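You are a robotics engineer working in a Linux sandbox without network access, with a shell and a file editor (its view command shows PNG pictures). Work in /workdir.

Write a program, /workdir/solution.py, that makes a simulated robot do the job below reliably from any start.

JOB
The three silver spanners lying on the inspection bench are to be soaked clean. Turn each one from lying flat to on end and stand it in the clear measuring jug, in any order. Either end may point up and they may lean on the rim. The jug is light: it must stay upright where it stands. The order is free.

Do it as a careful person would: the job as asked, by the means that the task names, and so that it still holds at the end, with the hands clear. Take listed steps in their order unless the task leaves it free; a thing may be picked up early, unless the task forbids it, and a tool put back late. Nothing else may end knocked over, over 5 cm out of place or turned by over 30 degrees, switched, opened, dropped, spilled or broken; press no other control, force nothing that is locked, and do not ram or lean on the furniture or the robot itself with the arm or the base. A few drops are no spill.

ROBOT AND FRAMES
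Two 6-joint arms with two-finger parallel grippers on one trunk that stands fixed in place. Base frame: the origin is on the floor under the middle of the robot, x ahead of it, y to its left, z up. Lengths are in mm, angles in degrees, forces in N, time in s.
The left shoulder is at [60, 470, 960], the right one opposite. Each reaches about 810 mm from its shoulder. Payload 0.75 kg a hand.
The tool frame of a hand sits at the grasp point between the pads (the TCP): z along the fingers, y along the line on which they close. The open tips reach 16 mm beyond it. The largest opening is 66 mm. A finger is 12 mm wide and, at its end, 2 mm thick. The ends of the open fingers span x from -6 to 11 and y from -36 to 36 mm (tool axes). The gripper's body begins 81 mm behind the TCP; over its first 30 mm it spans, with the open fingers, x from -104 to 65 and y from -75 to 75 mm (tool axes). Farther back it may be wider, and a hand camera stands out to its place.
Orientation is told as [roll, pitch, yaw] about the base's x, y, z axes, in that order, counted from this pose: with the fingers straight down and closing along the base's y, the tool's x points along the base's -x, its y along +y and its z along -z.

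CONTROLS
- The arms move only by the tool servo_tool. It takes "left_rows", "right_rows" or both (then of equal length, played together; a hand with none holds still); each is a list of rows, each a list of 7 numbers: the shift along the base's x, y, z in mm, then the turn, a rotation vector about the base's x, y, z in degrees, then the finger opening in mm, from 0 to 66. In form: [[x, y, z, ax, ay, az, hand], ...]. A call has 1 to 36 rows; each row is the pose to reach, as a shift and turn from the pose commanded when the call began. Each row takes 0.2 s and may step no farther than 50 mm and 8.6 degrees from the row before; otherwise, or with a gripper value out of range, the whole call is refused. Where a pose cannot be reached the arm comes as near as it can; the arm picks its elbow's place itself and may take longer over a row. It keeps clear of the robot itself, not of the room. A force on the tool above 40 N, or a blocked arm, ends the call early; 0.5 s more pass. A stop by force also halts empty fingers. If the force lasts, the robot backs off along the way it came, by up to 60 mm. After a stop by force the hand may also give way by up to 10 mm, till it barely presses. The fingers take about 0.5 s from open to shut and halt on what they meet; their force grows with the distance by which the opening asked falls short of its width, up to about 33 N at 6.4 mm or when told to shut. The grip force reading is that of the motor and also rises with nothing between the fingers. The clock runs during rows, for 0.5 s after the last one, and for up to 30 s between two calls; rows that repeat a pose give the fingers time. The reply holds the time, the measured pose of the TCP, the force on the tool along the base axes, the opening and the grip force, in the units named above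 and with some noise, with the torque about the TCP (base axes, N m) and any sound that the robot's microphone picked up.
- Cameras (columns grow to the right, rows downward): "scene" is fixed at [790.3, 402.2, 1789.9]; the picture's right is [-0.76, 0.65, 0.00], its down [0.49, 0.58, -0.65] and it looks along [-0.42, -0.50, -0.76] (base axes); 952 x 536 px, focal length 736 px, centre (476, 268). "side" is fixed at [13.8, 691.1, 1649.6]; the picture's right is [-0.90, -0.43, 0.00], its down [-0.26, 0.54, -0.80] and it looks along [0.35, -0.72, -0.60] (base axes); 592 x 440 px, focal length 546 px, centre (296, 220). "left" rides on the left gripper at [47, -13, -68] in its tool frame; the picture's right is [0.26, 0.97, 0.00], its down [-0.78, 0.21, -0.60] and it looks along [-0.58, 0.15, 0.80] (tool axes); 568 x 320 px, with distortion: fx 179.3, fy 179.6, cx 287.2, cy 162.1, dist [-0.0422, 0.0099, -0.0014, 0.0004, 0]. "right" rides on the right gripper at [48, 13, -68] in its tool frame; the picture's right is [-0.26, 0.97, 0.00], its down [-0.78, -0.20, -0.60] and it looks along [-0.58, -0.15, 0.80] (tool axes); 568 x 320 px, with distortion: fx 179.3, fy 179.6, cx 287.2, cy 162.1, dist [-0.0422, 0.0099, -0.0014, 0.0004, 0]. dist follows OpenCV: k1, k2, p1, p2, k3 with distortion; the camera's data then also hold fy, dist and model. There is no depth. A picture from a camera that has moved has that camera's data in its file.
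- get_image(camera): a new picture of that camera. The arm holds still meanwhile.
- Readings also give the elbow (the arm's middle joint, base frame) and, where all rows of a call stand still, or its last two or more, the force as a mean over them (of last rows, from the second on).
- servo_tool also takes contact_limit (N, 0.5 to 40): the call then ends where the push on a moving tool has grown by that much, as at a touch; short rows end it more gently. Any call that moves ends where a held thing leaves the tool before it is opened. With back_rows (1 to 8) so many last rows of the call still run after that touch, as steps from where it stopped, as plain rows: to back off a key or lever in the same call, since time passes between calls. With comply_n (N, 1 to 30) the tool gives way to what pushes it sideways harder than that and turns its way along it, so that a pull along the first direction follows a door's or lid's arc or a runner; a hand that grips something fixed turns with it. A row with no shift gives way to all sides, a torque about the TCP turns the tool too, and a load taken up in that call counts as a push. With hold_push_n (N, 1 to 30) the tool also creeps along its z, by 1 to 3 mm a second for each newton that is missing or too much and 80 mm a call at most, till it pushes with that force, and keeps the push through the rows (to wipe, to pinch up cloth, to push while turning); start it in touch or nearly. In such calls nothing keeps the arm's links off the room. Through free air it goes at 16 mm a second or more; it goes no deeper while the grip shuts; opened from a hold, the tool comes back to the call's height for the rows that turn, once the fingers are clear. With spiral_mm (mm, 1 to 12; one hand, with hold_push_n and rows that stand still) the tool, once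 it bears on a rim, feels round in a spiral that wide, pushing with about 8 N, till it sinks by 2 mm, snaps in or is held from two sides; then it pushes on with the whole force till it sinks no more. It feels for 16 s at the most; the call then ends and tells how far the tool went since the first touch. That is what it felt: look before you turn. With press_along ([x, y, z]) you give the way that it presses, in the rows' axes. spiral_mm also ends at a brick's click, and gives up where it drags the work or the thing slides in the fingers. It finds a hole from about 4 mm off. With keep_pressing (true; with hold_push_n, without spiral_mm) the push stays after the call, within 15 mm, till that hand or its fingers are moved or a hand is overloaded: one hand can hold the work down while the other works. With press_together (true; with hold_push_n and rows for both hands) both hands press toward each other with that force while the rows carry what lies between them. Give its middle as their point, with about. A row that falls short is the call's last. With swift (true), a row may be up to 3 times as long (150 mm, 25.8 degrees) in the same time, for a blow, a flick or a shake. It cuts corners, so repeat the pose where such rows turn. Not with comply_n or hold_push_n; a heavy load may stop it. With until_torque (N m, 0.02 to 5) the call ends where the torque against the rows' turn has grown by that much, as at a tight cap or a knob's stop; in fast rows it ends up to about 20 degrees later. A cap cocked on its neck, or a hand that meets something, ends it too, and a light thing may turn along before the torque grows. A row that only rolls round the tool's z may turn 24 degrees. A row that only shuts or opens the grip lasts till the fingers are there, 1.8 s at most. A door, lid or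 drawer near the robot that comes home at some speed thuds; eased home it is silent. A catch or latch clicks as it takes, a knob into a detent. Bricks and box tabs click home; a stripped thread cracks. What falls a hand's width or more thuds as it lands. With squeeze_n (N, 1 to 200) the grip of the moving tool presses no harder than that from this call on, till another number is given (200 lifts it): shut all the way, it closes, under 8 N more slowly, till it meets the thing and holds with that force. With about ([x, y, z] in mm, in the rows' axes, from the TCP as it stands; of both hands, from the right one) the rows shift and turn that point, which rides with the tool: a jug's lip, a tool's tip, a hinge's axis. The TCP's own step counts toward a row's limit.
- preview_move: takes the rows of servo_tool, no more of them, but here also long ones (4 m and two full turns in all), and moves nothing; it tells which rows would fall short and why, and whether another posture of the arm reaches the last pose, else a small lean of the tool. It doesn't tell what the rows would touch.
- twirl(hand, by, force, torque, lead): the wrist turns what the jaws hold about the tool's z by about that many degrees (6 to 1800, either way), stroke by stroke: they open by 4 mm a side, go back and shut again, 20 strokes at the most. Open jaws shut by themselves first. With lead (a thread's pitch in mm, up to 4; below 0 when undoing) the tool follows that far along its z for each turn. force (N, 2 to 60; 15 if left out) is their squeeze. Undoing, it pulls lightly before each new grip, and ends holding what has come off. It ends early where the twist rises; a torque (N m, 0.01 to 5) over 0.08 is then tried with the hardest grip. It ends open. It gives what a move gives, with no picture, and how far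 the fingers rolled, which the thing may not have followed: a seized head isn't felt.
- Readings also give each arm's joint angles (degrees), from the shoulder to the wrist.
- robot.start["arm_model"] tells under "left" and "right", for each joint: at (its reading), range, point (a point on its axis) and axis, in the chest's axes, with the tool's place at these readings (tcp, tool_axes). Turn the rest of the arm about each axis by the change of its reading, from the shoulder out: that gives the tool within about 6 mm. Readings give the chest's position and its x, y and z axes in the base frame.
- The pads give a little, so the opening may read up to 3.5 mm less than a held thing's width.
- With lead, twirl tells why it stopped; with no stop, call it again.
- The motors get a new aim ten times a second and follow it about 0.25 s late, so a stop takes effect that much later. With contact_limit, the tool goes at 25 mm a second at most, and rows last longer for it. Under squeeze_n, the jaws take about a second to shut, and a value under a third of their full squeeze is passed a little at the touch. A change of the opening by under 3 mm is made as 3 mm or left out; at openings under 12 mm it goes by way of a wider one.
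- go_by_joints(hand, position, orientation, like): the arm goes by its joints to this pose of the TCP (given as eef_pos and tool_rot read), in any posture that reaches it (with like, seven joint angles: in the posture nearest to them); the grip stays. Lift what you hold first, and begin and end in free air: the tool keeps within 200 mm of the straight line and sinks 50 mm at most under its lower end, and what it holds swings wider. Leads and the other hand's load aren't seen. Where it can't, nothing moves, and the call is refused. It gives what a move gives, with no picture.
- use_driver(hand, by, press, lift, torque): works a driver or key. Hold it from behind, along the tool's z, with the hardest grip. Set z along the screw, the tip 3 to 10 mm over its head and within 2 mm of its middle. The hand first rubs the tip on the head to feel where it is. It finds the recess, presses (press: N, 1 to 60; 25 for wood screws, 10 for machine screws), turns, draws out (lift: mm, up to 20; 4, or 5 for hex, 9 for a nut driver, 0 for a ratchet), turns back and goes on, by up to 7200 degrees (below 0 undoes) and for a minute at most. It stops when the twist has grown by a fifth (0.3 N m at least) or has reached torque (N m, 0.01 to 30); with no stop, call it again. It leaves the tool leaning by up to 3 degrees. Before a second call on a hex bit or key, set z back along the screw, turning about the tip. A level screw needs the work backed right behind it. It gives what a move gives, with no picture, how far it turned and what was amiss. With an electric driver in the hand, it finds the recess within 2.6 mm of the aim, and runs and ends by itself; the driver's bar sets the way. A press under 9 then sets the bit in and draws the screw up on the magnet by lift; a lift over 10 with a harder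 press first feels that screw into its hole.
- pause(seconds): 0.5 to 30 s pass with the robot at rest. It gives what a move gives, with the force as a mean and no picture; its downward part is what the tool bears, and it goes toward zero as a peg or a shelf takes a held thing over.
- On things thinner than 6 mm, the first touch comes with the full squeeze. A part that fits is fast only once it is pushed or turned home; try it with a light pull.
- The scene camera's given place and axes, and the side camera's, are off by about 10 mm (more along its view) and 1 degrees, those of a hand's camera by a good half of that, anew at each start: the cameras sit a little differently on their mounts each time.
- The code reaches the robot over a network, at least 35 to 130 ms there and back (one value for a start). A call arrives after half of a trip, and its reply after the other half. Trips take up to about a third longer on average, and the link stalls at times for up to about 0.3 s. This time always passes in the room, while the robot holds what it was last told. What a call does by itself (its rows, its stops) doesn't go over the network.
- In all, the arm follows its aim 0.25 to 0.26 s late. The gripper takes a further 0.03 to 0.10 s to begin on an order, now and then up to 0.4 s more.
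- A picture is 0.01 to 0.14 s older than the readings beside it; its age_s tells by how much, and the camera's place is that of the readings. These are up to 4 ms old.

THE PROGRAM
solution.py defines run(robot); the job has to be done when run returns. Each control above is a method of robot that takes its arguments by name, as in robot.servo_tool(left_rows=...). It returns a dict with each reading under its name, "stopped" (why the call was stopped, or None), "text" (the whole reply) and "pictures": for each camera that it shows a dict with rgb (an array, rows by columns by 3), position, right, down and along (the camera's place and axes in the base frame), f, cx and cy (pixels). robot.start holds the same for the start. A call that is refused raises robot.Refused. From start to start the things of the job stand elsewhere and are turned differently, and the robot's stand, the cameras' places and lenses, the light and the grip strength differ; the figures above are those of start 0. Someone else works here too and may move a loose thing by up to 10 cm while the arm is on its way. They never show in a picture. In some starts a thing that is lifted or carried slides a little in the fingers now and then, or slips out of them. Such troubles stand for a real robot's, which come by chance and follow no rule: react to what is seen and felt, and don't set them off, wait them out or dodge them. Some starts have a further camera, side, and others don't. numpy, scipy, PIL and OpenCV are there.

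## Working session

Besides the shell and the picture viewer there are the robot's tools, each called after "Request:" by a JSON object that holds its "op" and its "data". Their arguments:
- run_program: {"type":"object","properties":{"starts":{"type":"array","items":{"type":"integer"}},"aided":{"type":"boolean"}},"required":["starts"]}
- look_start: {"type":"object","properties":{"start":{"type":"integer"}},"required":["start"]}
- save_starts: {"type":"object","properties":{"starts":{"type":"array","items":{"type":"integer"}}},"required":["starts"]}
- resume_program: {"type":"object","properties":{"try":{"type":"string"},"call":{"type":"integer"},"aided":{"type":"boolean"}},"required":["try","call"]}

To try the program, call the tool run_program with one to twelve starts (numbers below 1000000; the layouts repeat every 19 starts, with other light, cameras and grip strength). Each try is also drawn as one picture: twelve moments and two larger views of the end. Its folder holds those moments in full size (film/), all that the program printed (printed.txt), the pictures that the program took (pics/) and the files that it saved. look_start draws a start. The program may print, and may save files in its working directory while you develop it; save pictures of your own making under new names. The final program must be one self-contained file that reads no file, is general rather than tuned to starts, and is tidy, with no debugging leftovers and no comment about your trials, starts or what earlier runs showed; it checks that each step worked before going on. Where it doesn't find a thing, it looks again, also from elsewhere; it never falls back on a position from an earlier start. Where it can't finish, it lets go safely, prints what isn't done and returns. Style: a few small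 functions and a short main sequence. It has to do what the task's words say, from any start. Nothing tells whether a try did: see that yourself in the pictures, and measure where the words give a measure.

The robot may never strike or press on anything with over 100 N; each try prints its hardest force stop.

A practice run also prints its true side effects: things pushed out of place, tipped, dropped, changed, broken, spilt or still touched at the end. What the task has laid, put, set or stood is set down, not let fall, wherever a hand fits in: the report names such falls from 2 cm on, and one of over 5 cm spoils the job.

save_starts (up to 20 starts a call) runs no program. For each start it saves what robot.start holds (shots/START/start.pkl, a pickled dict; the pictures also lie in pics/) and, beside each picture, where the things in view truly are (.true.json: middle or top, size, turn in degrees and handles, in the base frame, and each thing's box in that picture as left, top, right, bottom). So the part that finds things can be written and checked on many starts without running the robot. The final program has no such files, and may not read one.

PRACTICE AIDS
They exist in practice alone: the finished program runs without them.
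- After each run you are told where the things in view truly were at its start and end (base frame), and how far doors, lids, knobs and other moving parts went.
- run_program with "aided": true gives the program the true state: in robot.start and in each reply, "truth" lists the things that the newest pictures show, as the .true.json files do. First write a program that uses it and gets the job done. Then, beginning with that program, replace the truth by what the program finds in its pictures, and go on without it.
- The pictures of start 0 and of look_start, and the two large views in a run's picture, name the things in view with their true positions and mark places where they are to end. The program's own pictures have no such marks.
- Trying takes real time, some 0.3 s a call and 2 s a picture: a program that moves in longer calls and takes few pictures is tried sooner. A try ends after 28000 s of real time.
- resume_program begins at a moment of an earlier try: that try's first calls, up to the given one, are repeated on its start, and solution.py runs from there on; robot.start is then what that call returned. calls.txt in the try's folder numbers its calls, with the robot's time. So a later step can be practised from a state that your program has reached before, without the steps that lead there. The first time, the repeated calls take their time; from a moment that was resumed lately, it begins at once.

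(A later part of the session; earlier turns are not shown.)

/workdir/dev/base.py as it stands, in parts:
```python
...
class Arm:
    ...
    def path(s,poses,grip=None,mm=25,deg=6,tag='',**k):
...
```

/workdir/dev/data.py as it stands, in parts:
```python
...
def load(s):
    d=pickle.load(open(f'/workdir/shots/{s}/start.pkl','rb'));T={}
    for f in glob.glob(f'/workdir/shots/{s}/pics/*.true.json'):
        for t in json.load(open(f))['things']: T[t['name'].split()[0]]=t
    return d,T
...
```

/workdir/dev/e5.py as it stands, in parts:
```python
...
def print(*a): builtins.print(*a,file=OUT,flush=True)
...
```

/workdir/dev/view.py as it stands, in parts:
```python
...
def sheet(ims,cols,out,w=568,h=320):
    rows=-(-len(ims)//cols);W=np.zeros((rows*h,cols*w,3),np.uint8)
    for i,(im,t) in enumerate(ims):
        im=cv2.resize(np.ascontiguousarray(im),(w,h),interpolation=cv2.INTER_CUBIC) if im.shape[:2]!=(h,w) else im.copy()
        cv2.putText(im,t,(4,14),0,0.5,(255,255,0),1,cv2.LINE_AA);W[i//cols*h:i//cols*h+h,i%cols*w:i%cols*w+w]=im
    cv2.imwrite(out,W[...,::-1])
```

```bash
cd /workdir && ls -la . dev && cat dev/base.py && cat dev/vis.py
```

```text
.:
total 40
drwxr-xr-x  7 agent agent 4096 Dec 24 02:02 .
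drwxr-xr-x 22 root  root  4096 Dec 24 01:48 ..
drwxr-xr-x  2 agent agent 4096 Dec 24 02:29 dev
drwxr-xr-x  2 agent agent 4096 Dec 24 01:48 pics
drwxr-xr-x 14 agent agent 4096 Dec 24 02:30 runs
drwxr-xr-x 62 agent agent 4096 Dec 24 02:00 shots
-rw-r--r--  1 agent agent 5376 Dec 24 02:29 solution.py
drwxr-xr-x  3 agent agent 4096 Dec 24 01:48 start0
-rw-r--r--  1 agent agent  721 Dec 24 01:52 summ.py

dev:
total 80
drwxr-xr-x 2 agent agent  4096 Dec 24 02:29 .
drwxr-xr-x 7 agent agent  4096 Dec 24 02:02 ..
-rw-r--r-- 1 agent agent  3679 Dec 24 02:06 base.py
-rw-r--r-- 1 agent agent  1345 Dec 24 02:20 cal.py
-rw-r--r-- 1 agent agent 20093 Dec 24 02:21 calib.pkl
-rw-r--r-- 1 agent agent   668 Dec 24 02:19 data.py
-rw-r--r-- 1 agent agent  2519 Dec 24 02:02 e1.py
-rw-r--r-- 1 agent agent  1578 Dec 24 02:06 e2.py
-rw-r--r-- 1 agent agent  1271 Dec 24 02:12 e3.py
-rw-r--r-- 1 agent agent  3182 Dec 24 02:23 e4.py
-rw-r--r-- 1 agent agent  1697 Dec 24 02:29 e5.py
-rw-r--r-- 1 agent agent  1073 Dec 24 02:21 shapes.py
-rw-r--r-- 1 agent agent  1948 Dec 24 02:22 shapes2.py
-rw-r--r-- 1 agent agent   442 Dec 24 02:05 view.py
-rw-r--r-- 1 agent agent  5747 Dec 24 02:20 vis.py
import numpy as np, pickle, time
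from scipy.spatial.transform import Rotation as Rot
np.set_printoptions(precision=1,suppress=True,linewidth=200)
Z=np.array([0,0,1.])
R0=np.diag([-1.,1,-1])
def unit(v): return np.asarray(v,float)/np.linalg.norm(v)
def rv(v): return Rot.from_rotvec(v,degrees=True).as_matrix()
def lg(R): return Rot.from_matrix(R).as_rotvec(degrees=True)
LOG=[]
class Arm:
    def __init__(s,robot,hand):
        s.robot=robot;s.hand=hand;s.grip=66;s.take(robot.start);s.aim=(s.p,s.R)
    def take(s,r):
        s.r=r;h=s.hand
        s.p=np.array(r[h+'_eef_pos']);s.R=Rot.from_euler('xyz',r[h+'_tool_rot'],degrees=True).as_matrix()@R0
        s.f=np.array(r[h+'_ft_force']);s.open=r[h+'_opening']
    def rows(s,rows,**k):
        s.take(s.robot.servo_tool(**{s.hand+'_rows':[[float(x) for x in r] for r in rows]},**k))
    def path(s,poses,grip=None,mm=25,deg=6,tag='',**k):
        if grip is not None:s.grip=grip
        out=[];p,R=s.aim
        for q,Q in poses:
            w=lg(Q@R.T);n=int(max(1,np.ceil(np.linalg.norm(q-p)/mm),np.ceil(np.linalg.norm(w)/deg)))
            out+=[(p+(q-p)*i/n,rv(w*i/n)@R) for i in range(1,n+1)];p,R=q,Q
        p0,Q0=s.aim
        for i in range(0,len(out),36):
            ch=out[i:i+36]
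            s.rows([[*(q-p0),*lg(Q@Q0.T),s.grip] for q,Q in ch],**k);p0,Q0=ch[-1]
            if s.r['stopped']:break
        s.aim=(s.p,s.R) if s.r['stopped'] else (p,R)
        if tag or s.r['stopped']:s.show(tag,p,R)
    def settle(s,n=1,tag=''):
        for i in range(n):
            A=s.aim;s.aim=(s.p,s.R);s.path([A],tag=tag)
    def jaws(s,g,**k):
        s.grip=g;s.rows([[0,0,0,0,0,0,g]]*2,**k)
    def truth(s):
        t=s.r['truth'];t=t['things'] if isinstance(t,dict) else t
        return {x['name'].split()[0]:x for x in t}
    def touch(s):
        for i in range(12):
            z=s.p[2];s.go(s.aim[0]-Z*5,s.aim[1])
            if z-s.p[2]<2 and i>0:break
        s.show('touch')
    def show(s,tag,p=None,R=None):
        print(f"{tag:8s} t={s.r['t']:.1f} p",s.p,*(('err',s.p-p,lg(s.R@R.T)) if p is not None else ()),'F',s.f,'op',s.open,s.r[s.hand+'_finger_force'],s.r['stopped'] or '')
    def go(s,p,R,**k): s.path([(np.array(p,float),R)],**k)
    def pic(s,cams,tag):
        T={}
        for c in cams:
            r=s.robot.get_image(camera=c)
            LOG.append(dict(tag=tag,cam=c,pic=r['pictures'][c],truth=r.get('truth'),p=s.p,R=s.R,open=s.open,q=s.r[s.hand+'_joint angles']))
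            t=r['truth'];t=t['things'] if isinstance(t,dict) else t
            T.update({x['name'].split()[0]:x for x in t})
        pickle.dump(LOG,open('log.pkl','wb'))
        return T
def tshow(T):
    for k in ('nineteen','seventeen','thirteen','measuring'):
        if k in T and (k=='measuring' or T[k]['tilt']>3 or T[k]['centre'][2]>868): print('      ',k,{a:b for a,b in T[k].items() if a not in('name','size','box')})
SH={'left':np.array([60,470,960.]),'right':np.array([60,-470,960.])}
def ik(hand,p,R):
    w=p-199.8*R[:,2]-SH[hand];d=np.linalg.norm(w);dd=min(d,605.8)
    az=np.arctan2(w[1],w[0]);m=np.arccos(w[2]/d)
    a=m-np.arccos((305.9**2+dd*dd-300**2)/(2*305.9*dd));b=m+np.arccos((300**2+dd*dd-305.9**2)/(600*dd))
    W=Rot.from_euler('ZY',[az,b]).as_matrix().T@R
    return np.r_[np.degrees([az,a,b]),Rot.from_matrix(W).as_euler('ZYZ',degrees=True)],d
def fk(hand,q):
    E=lambda s,a:Rot.from_euler(s,a,degrees=True).as_matrix()
    F=E('ZY',q[[0,2]]);R=F@E('ZYZ',q[3:])
    return SH[hand]+305.9*E('ZY',q[:2])[:,2]+300*F[:,2]+199.8*R[:,2],R
def jpath(hand,A,B,n=12):
    qa,qb=ik(hand,*A)[0],ik(hand,*B)[0]
    return [(A[0]+(B[0]-A[0])*t,fk(hand,qa+(qb-qa)*t)[1]) for t in np.linspace(0,1,n+1)[1:]]
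import cv2
import numpy as np
from scipy.spatial.transform import Rotation

BENCH = 860.0
UP = np.array([0.0, 0.0, 1.0])
JUG_HEIGHT, JUG_FOOT, JUG_RIM = 145.0, 50.0, 59.0
LENGTHS = {13: 175.0, 17: 202.0, 19: 216.0}


def frame(shift=(0, 0, 0), turn=(0, 0, 0)):
    """Poses (4 x 4) from shifts and rotation vectors in degrees."""
    shift, turn = np.broadcast_arrays(np.asarray(shift, float), np.asarray(turn, float))
    out = np.zeros(shift.shape[:-1] + (4, 4))
    out[..., :3, :3] = Rotation.from_rotvec(np.radians(turn).reshape(-1, 3)).as_matrix().reshape(shift.shape + (3,))
    out[..., :3, 3], out[..., 3, 3] = shift, 1
    return out


def vec(x=0, y=0, z=0):
    return np.stack(np.broadcast_arrays(x, y, z), -1).astype(float)


def place(pose, points):
    return points @ np.swapaxes(pose[..., :3, :3], -1, -2) + pose[..., None, :3, 3]


def strokes(points, step):
    """Cuts a polyline into short pieces of equal length."""
    points = np.asarray(points, float)
    run = np.r_[0, np.cumsum(np.linalg.norm(np.diff(points, axis=0), axis=1))]
    cuts = np.linspace(0, run[-1], max(2, round(run[-1] / step) + 1))
    line = np.stack([np.interp(cuts, run, column) for column in points.T], 1)
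    return np.stack([line[:-1], line[1:]], 1)


def arc(centre, radius, first=0, last=360):
    angle = np.radians(np.linspace(first, last, 60))
    return centre + radius * vec(np.cos(angle), np.sin(angle))


def spanner_outline(size):
    half, ring, head = LENGTHS[size] / 2, 0.7 * size + 1.4, 1.14 * size
    along = np.linspace(2 * ring - half, half - 1.85 * head, 8)
    width = size * np.array([0.48, 0.48, 0.49, 0.5, 0.52, 0.55, 0.61, 0.76])
    jaw = frame((half - 0.95 * head, 0.1 * size, 0), (0, 0, 15))
    shank = [strokes(vec(along, side * width), 7) for side in (1, -1)]
    rings = [strokes(arc((ring - half, 0, 0), radius), 4) for radius in (ring, 0.55 * size)]
    fork = [strokes(place(jaw, line), 4) for side in (1, -1) for line in
            (arc((0, 0, 0), head, side * 35, side * 130), vec([-0.2 * size, 0.9 * size], side * size / 2))]
    return [np.concatenate(part) for part in (shank, rings, fork)]


def jug_outline(eye):
    """Rim, foot and flanks of the jug as seen from a point in its own frame."""
    parts = [strokes(arc((0, 0, JUG_HEIGHT), JUG_RIM), 7), strokes(arc((0, 0, 2), JUG_FOOT), 7)]
    slant = (JUG_FOOT + (JUG_RIM - JUG_FOOT) * eye[2] / JUG_HEIGHT) / max(np.hypot(*eye[:2]), 1)
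    if slant < 0.95:
        for angle in np.arctan2(eye[1], eye[0]) + np.arccos(slant) * np.array([1, -1]):
            out = vec(np.cos(angle), np.sin(angle))
            parts.append(strokes([out * JUG_FOOT, out * JUG_RIM + UP * JUG_HEIGHT], 7))
    return parts


class View:
    """A picture with its camera, ready for matching outlines against its edges."""

    def __init__(self, picture):
        self.lens, self.rgb = picture, picture["rgb"]
        self.pose = frame(picture["position"])
        self.pose[:3, :3] = np.c_[picture["right"], picture["down"], picture["along"]]
        grey = cv2.GaussianBlur(self.rgb.astype(np.float32).mean(2), (0, 0), 0.6)
        gx, gy = cv2.Scharr(grey, -1, 1, 0) / 32, cv2.Scharr(grey, -1, 0, 1) / 32
        power = gx * gx + gy * gy
        self.noise = np.percentile(power, 30)
        edges = np.dstack([gy * gy - gx * gx, -2 * gx * gy]) / (power + EPS * self.noise + 0.3)[..., None]
        self.maps = {}
        self.edges = edges

    def project(self, points):
        x, y, z = np.moveaxis((points - self.pose[:3, 3]) @ self.pose[:3, :3], -1, 0)
        x, y = np.where(z > 5, x, 1e3) / np.maximum(z, 5), y / np.maximum(z, 5)
        k1, k2, p1, p2 = self.lens.get("dist", np.zeros(4))[:4]
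        r = np.minimum(x * x + y * y, 6)
        bulge = 1 + k1 * r + k2 * r * r + 2 * p1 * y + 2 * p2 * x
        return (self.lens["cx"] + self.lens["f"] * (x * bulge + p2 * r),
                self.lens["cy"] + self.lens.get("fy", self.lens["f"]) * (y * bulge + p1 * r))

    def match(self, poses, parts, blur):
        """For each pose and part: how well the picture's edges run along the outline."""
        if blur not in self.maps:
            self.maps[blur] = (cv2.GaussianBlur(self.edges, (0, 0), blur) - DOG*cv2.GaussianBlur(self.edges, (0, 0), 3*blur))
        u, v = self.project(place(poses, np.concatenate(parts).reshape(-1, 3)))
        du, dv = u[:, 1::2] - u[:, ::2], v[:, 1::2] - v[:, ::2]
        seen = cv2.remap(self.maps[blur], np.float32(u[:, ::2] + du / 2 - 0.5), np.float32(v[:, ::2] + dv / 2 - 0.5), cv2.INTER_LINEAR)
        fit = (seen[..., 0] * (du * du - dv * dv) + seen[..., 1] * 2 * du * dv) / (du * du + dv * dv + 1e-6)
        return np.stack([piece.mean(1) for piece in np.split(fit, np.cumsum([len(p) for p in parts])[:-1], 1)], 1)
EPS=8;DOG=0.7

def search(score, spread, blurs, count=600, seed=0):
    """Narrows a random cloud of parameters down on the best score."""
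    rng = np.random.default_rng(seed)
    cloud = rng.normal(size=(count * 4, len(spread)))
    for blur in blurs:
        value = score(cloud * spread, blur) - 0.004 / blur * (cloud ** 2).sum(1)
        best = cloud[np.argsort(-value)[:count // 12]]
        a, b, c = best[rng.integers(len(best), size=(3, count))]
        cloud = np.r_[best, a + (b - c) * rng.uniform(0.1, 0.7, (count, 1)) + rng.normal(size=a.shape) * 0.02*blur]
    return best[0] * spread, value.max()


def draw(view, im, pose, parts, col=(255, 0, 0), k=1):
    u, v = view.project(place(pose, np.concatenate(parts).reshape(-1, 3)))
    P = (np.c_[u, v].reshape(-1, 2, 2) * k - 0.5)
    for a, b in P:
        if np.abs(np.r_[a, b]).max() < 5000:
            cv2.line(im, tuple((16 * (a * .8 + b * .2)).astype(int)), tuple((16 * (a * .2 + b * .8)).astype(int)), col, 1, cv2.LINE_AA, 4)
```

```bash
cd /workdir && cat dev/e4.py && cat dev/data.py dev/view.py dev/cal.py
```

```text
import sys,builtins
OUT=open('out.txt','w')
def print(*a): builtins.print(*a,file=OUT,flush=True)
def run(robot):
    H='right'
    a=Arm(robot,H)
    T=a.pic(['side','scene'],'start')
    def fine(p,R,**k):
        a.aim=(a.p,a.R);a.go(p,R,**k)
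    def pic(c,tag):
        T.update(a.pic(c,tag))
        for k in ('thirteen','seventeen','nineteen','measuring'):
            S=T[k]
            if S['centre'][2]>868 and (k==name or tag in('open','out2')):print('      ',tag,k[:5],S['centre'],S['yaw'],S['tilt'],S['foot_top_z'],a.R.T@(S['centre']-a.p) if k==name else '')
    for name,off,al,be,ps,foot,top in(('thirteen',33,35,0,0,(8,5),(44,5)),('seventeen',30,45,0,0,(-5,0),(8,-35)),('nineteen',30,45,6,12,(-24,15),(-24,-15))):
        J=T['measuring'];jy=np.radians(J['yaw']);J=np.array(J['centre'])-15*np.array([np.cos(jy),np.sin(jy),0]);J[2]=860
        rad=rv([0,0,-15])@unit((J-SH[H])*[1,1,0]);lat=np.cross(Z,rad)
        for k in range(3):
            S=T[name];L=S['size'][0];c=np.array(S['handles'][0]);Q=rv([0,0,S['yaw']])
            G=rv([0,al,0])@rv([180,0,0]);g=np.array([off,0,-5])-G@[7,0,16]
            R=Q@rv([0,0,-ps])@rv([be,0,0])@G;p=c+Q@[off,0,-5]-R@[7,0,16]
            a.path(jpath(H,a.aim,(p-R[:,2]*60+Z*120,R)),grip=40,tag='high');pic(['right'],'high')
            a.go(p-R[:,2]*40+Z*30,R);a.settle(tag='pre');pic(['right','scene'],'pre')
            if np.linalg.norm(np.array(T[name]['handles'][0])-c)>5:continue
            fine(p+Z*16,R,tag='low',mm=10);pic(['right'],'low')
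            for i in range(14):
                z=a.p[2];a.go(a.aim[0]-Z*3,R,tag='step')
                if z-a.p[2]<1 and i>1:break
            a.jaws(0);a.show('shut');pic(['right'],'shut')
            a.go(a.aim[0]-R[:,2]*40+Z*40,R,tag='lift',mm=10);pic(['right'],'lift')
            if a.open>5:a.go(a.aim[0]+Z*100,R,tag='lift2',mm=15)
            if a.open>5:break
            a.go(a.aim[0]+Z*80,R);pic(['scene'],'lost')
        def at(f,h,t):
            up=unit(rad*(t[0]-f[0])+lat*(t[1]-f[1])+Z*141);face=unit(-rad+up*(rad@up));Q=np.c_[up,np.cross(face,up),face]
            return J+rad*f[0]+lat*f[1]+Z*h+up*L/2+Q@g,Q@G
        def fix():
            return np.clip(a.p+a.R@G.T@-g-np.array(T[name]['centre']),-20,20)
        e=(foot[0]-55,top[1]*.6+foot[1]*.4)
        A=at((foot[0]-70,foot[1]),190,(e[0]-70,e[1]));print(ik(H,*A))
        a.path(jpath(H,a.aim,A),tag='short',mm=15);pic(['right','scene','side'],'short')
        A=at(foot,180,e);print(ik(H,*A));fine(A[0]+fix(),A[1],tag='over',mm=10);a.settle();pic(['right','scene','side'],'over')
        A=at(foot,100,np.add(e,top)/2);print(ik(H,*A));fine(A[0]+fix(),A[1],tag='mid',mm=10);pic(['right','scene','side'],'mid')
        A=at(foot,30,np.array(e)*.15+np.array(top)*.85);fine(A[0]+fix(),A[1],tag='in',mm=8);pic(['right','scene','side'],'in')
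        A=at(foot,5,top);print(ik(H,*A));fine(A[0]+fix(),A[1],tag='set',mm=5);pic(['right','scene','side'],'set')
        a.jaws(a.open+14);a.show('open');pic(['right','scene'],'open')
        a.go(a.aim[0]-a.R[:,2]*50,a.aim[1],tag='out',mm=8);pic(['right'],'out')
        a.go(a.aim[0]+Z*50-rad*40,a.aim[1],grip=66,tag='out');pic(['right','scene','side'],'out2')
import pickle,json,glob,numpy as np
def load(s):
    d=pickle.load(open(f'/workdir/shots/{s}/start.pkl','rb'));T={}
    for f in glob.glob(f'/workdir/shots/{s}/pics/*.true.json'):
        for t in json.load(open(f))['things']: T[t['name'].split()[0]]=t
    return d,T
ALL=list(range(20))+list(range(100,120))+list(range(5000,5020))
def proj(c,P):
    Q=(P-c['position'])@np.c_[c['right'],c['down'],c['along']]
    x,y=Q[...,0]/Q[...,2],Q[...,1]/Q[...,2]
    if 'dist' in c:
        k1,k2,p1,p2,_=c['dist'];r=x*x+y*y;g=1+k1*r+k2*r*r
        x,y=x*g+2*p1*x*y+p2*(r+2*x*x),y*g+p1*(r+2*y*y)+2*p2*x*y
    return np.stack([c['cx']+c['f']*x,c['cy']+c.get('fy',c['f'])*y],-1)
import pickle,sys,numpy as np,cv2
def sheet(ims,cols,out,w=568,h=320):
    rows=-(-len(ims)//cols);W=np.zeros((rows*h,cols*w,3),np.uint8)
    for i,(im,t) in enumerate(ims):
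        im=cv2.resize(np.ascontiguousarray(im),(w,h),interpolation=cv2.INTER_CUBIC) if im.shape[:2]!=(h,w) else im.copy()
        cv2.putText(im,t,(4,14),0,0.5,(255,255,0),1,cv2.LINE_AA);W[i//cols*h:i//cols*h+h,i%cols*w:i%cols*w+w]=im
    cv2.imwrite(out,W[...,::-1])
import sys;sys.path.insert(0,'/workdir/dev')
from data import *;from vis import *;from view import sheet
import vis
np.set_printoptions(precision=2,suppress=True,linewidth=200)
NAMES={13:'thirteen',17:'seventeen',19:'nineteen'}
def true_poses(T):
    S={n:frame(T[k]['centre'],(0,0,T[k]['yaw']))@frame((0,-1,1)) for n,k in NAMES.items() if k in T}
    J=frame(T['measuring']['centre'],(0,0,T['measuring']['yaw']))@frame((-15,0,-72))
    return S,J
def calib(view,T):
    S,J=true_poses(T);C=frame(S[19][:3,3])
    C[:3,:3]=view.pose[:3,:3]
    items=[(S[n],spanner_outline(n)) for n in S]+[(J,jug_outline((np.linalg.inv(J)@view.pose)[:3,3]))]
    err=lambda x:C@frame(x[...,:3],x[...,3:])@np.linalg.inv(C)
    def score(x,b):
        E=err(x);return sum(view.match(E@P,o,b).mean(1) for P,o in items)/4
    x,v=search(score,np.array([20,20,30,1.3,1.3,1.3]),[5,5,4,3,3,2,2,2,1.5,1.5,1,1,1,1,1,1],400)
    view.pose=np.linalg.inv(err(x))@view.pose
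    return x,v,items
if __name__=='__main__':
    out={};X=[]
    for s in ALL:
        d,T=load(s)
        for c in('scene','side'):
            V=View(d['pictures'][c]);x,v,items=calib(V,T);out[s,c]=V.pose;X.append(np.r_[x,v,V.noise])
    pickle.dump(out,open('dev/calib.pkl','wb'));X=np.array(X)
    print(X[::2].std(0),np.abs(X[::2]).max(0),X[::2].min(0),X[::2].mean(0),X[1::2].mean(0),sep='\n')
```

View /workdir/start0/pics/000_scene.png

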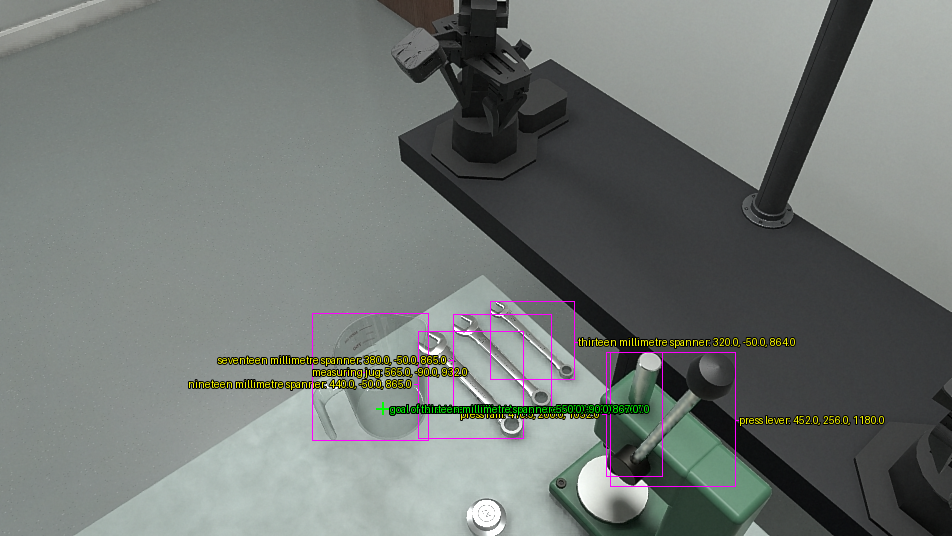

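```bash
cd /workdir && cat > /tmp/a.py <<'E'
import sys;sys.path.insert(0,'dev')
from data import *;from view import sheet
ims=[]
for s in range(20):
    d,T=load(s);ims.append((d['pictures']['scene']['rgb'],str(s)))
    print(s,np.round(d['pictures']['scene']['position']),T['measuring']['centre'],T['measuring']['yaw'],d['left_eef_pos'],d['right_eef_pos'],d['left_tool_rot'],d['right_tool_rot'])
sheet(ims,4,'pics/sheet_a.png',476,268)
E
python3 /tmp/a.py; ls runs
```

```text
0 [ 790.  402. 1790.] [565.0, -90.0, 932.0] 0.0 [300.7, 470.4, 1188.1] [295.9, -195.0, 1192.4] [0.0, 0.3, 0.0] [-0.3, 0.3, 0.2]
1 [  61.  700. 1693.] [515.0, -40.0, 932.0] 0.0 [300.9, 469.8, 1189.6] [254.3, -139.7, 1191.8] [0.1, 0.4, -0.2] [-0.5, 0.2, 0.0]
2 [ 879.  822. 1915.] [477.0, -321.0, 932.0] -45.0 [300.9, 470.3, 1190.9] [304.7, -446.5, 1193.7] [-0.1, 0.3, 0.0] [-0.2, 0.3, 0.0]
3 [ 777.  658. 1601.] [477.0, -321.0, 932.0] -45.0 [300.6, 470.3, 1189.7] [289.5, -302.7, 1192.7] [0.1, 0.4, -0.1] [-0.4, 0.3, 0.1]
4 [ 620. -661. 1721.] [615.0, 10.0, 932.0] 0.0 [265.3, 118.8, 1191.3] [300.6, -470.2, 1158.3] [0.5, 0.2, 0.0] [0.0, 0.4, -0.1]
5 [ 504.  736. 1629.] [477.0, -321.0, 932.0] -45.0 [300.6, 470.0, 1191.3] [306.4, -415.8, 1193.3] [0.1, 0.2, 0.2] [-0.2, 0.4, 0.0]
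6 [ 795. -469. 1705.] [565.0, -40.0, 932.0] 0.0 [263.3, 121.4, 1191.4] [300.5, -470.2, 1158.1] [0.5, 0.4, -0.1] [-0.1, 0.4, 0.2]
7 [ 671. -525. 1733.] [515.0, 110.0, 932.0] 0.0 [281.9, 309.3, 1218.4] [300.8, -469.7, 1158.7] [0.3, 0.3, -0.1] [0.1, 0.2, -0.1]
8 [1057.   87. 1587.] [565.0, -90.0, 932.0] 0.0 [301.1, 470.0, 1190.0] [289.2, -205.1, 1192.3] [-0.1, 0.5, -0.1] [-0.5, 0.2, 0.0]
9 [ 766.  500. 1753.] [515.0, -90.0, 932.0] 0.0 [300.9, 470.3, 1191.6] [255.7, -137.3, 1192.2] [0.0, 0.3, -0.1] [-0.5, 0.3, 0.0]
10 [ 388. -757. 1668.] [565.0, 10.0, 932.0] 0.0 [256.5, 135.1, 1191.8] [300.7, -470.6, 1158.0] [0.5, 0.4, 0.0] [0.0, 0.4, -0.3]
11 [  10.  690. 1705.] [515.0, -40.0, 932.0] 0.0 [301.0, 470.4, 1185.5] [265.4, -117.1, 1190.2] [0.0, 0.4, 0.0] [-0.4, 0.3, 0.1]
12 [  49.  629. 1735.] [565.0, -90.0, 932.0] 0.0 [300.9, 469.9, 1188.9] [301.2, -187.9, 1192.0] [0.1, 0.3, 0.1] [-0.5, 0.4, 0.1]
13 [-246.  265. 1633.] [515.0, 110.0, 932.0] 0.0 [301.3, 291.5, 1192.7] [300.2, -469.8, 1158.3] [0.4, 0.3, 0.0] [0.0, 0.4, 0.2]
14 [ 934.  521. 1607.] [565.0, -90.0, 932.0] 0.0 [300.9, 469.8, 1189.0] [298.7, -190.8, 1192.2] [0.1, 0.4, 0.1] [-0.5, 0.3, 0.0]
15 [ 778.  604. 1689.] [565.0, -90.0, 932.0] 0.0 [300.8, 470.0, 1190.0] [302.2, -185.7, 1192.7] [0.1, 0.3, 0.1] [-0.4, 0.2, -0.1]
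16 [ 827. -680. 1593.] [615.0, 60.0, 932.0] 0.0 [294.5, 196.9, 1191.9] [300.5, -470.5, 1158.3] [0.5, 0.4, 0.0] [-0.1, 0.3, 0.1]
17 [ 684. -800. 1780.] [565.0, -90.0, 932.0] 0.0 [300.5, 469.7, 1190.2] [256.5, -136.0, 1192.7] [0.1, 0.5, 0.0] [-0.3, 0.3, 0.1]
18 [ 691. -634. 1656.] [515.0, 110.0, 932.0] 0.0 [311.5, 279.2, 1192.7] [300.6, -470.6, 1158.4] [0.2, 0.4, -0.1] [-0.1, 0.4, 0.1]
19 [ 958.  170. 1729.] [565.0, -90.0, 932.0] 0.0 [301.0, 470.2, 1188.1] [259.0, -131.6, 1192.1] [0.0, 0.3, 0.0] [-0.5, 0.3, 0.0]
004_start0
005_start0
006_start0
006_start3
006_start9
007_start1
007_start12
007_start9
008_start1
008_start11
008_start12
008_start9
```

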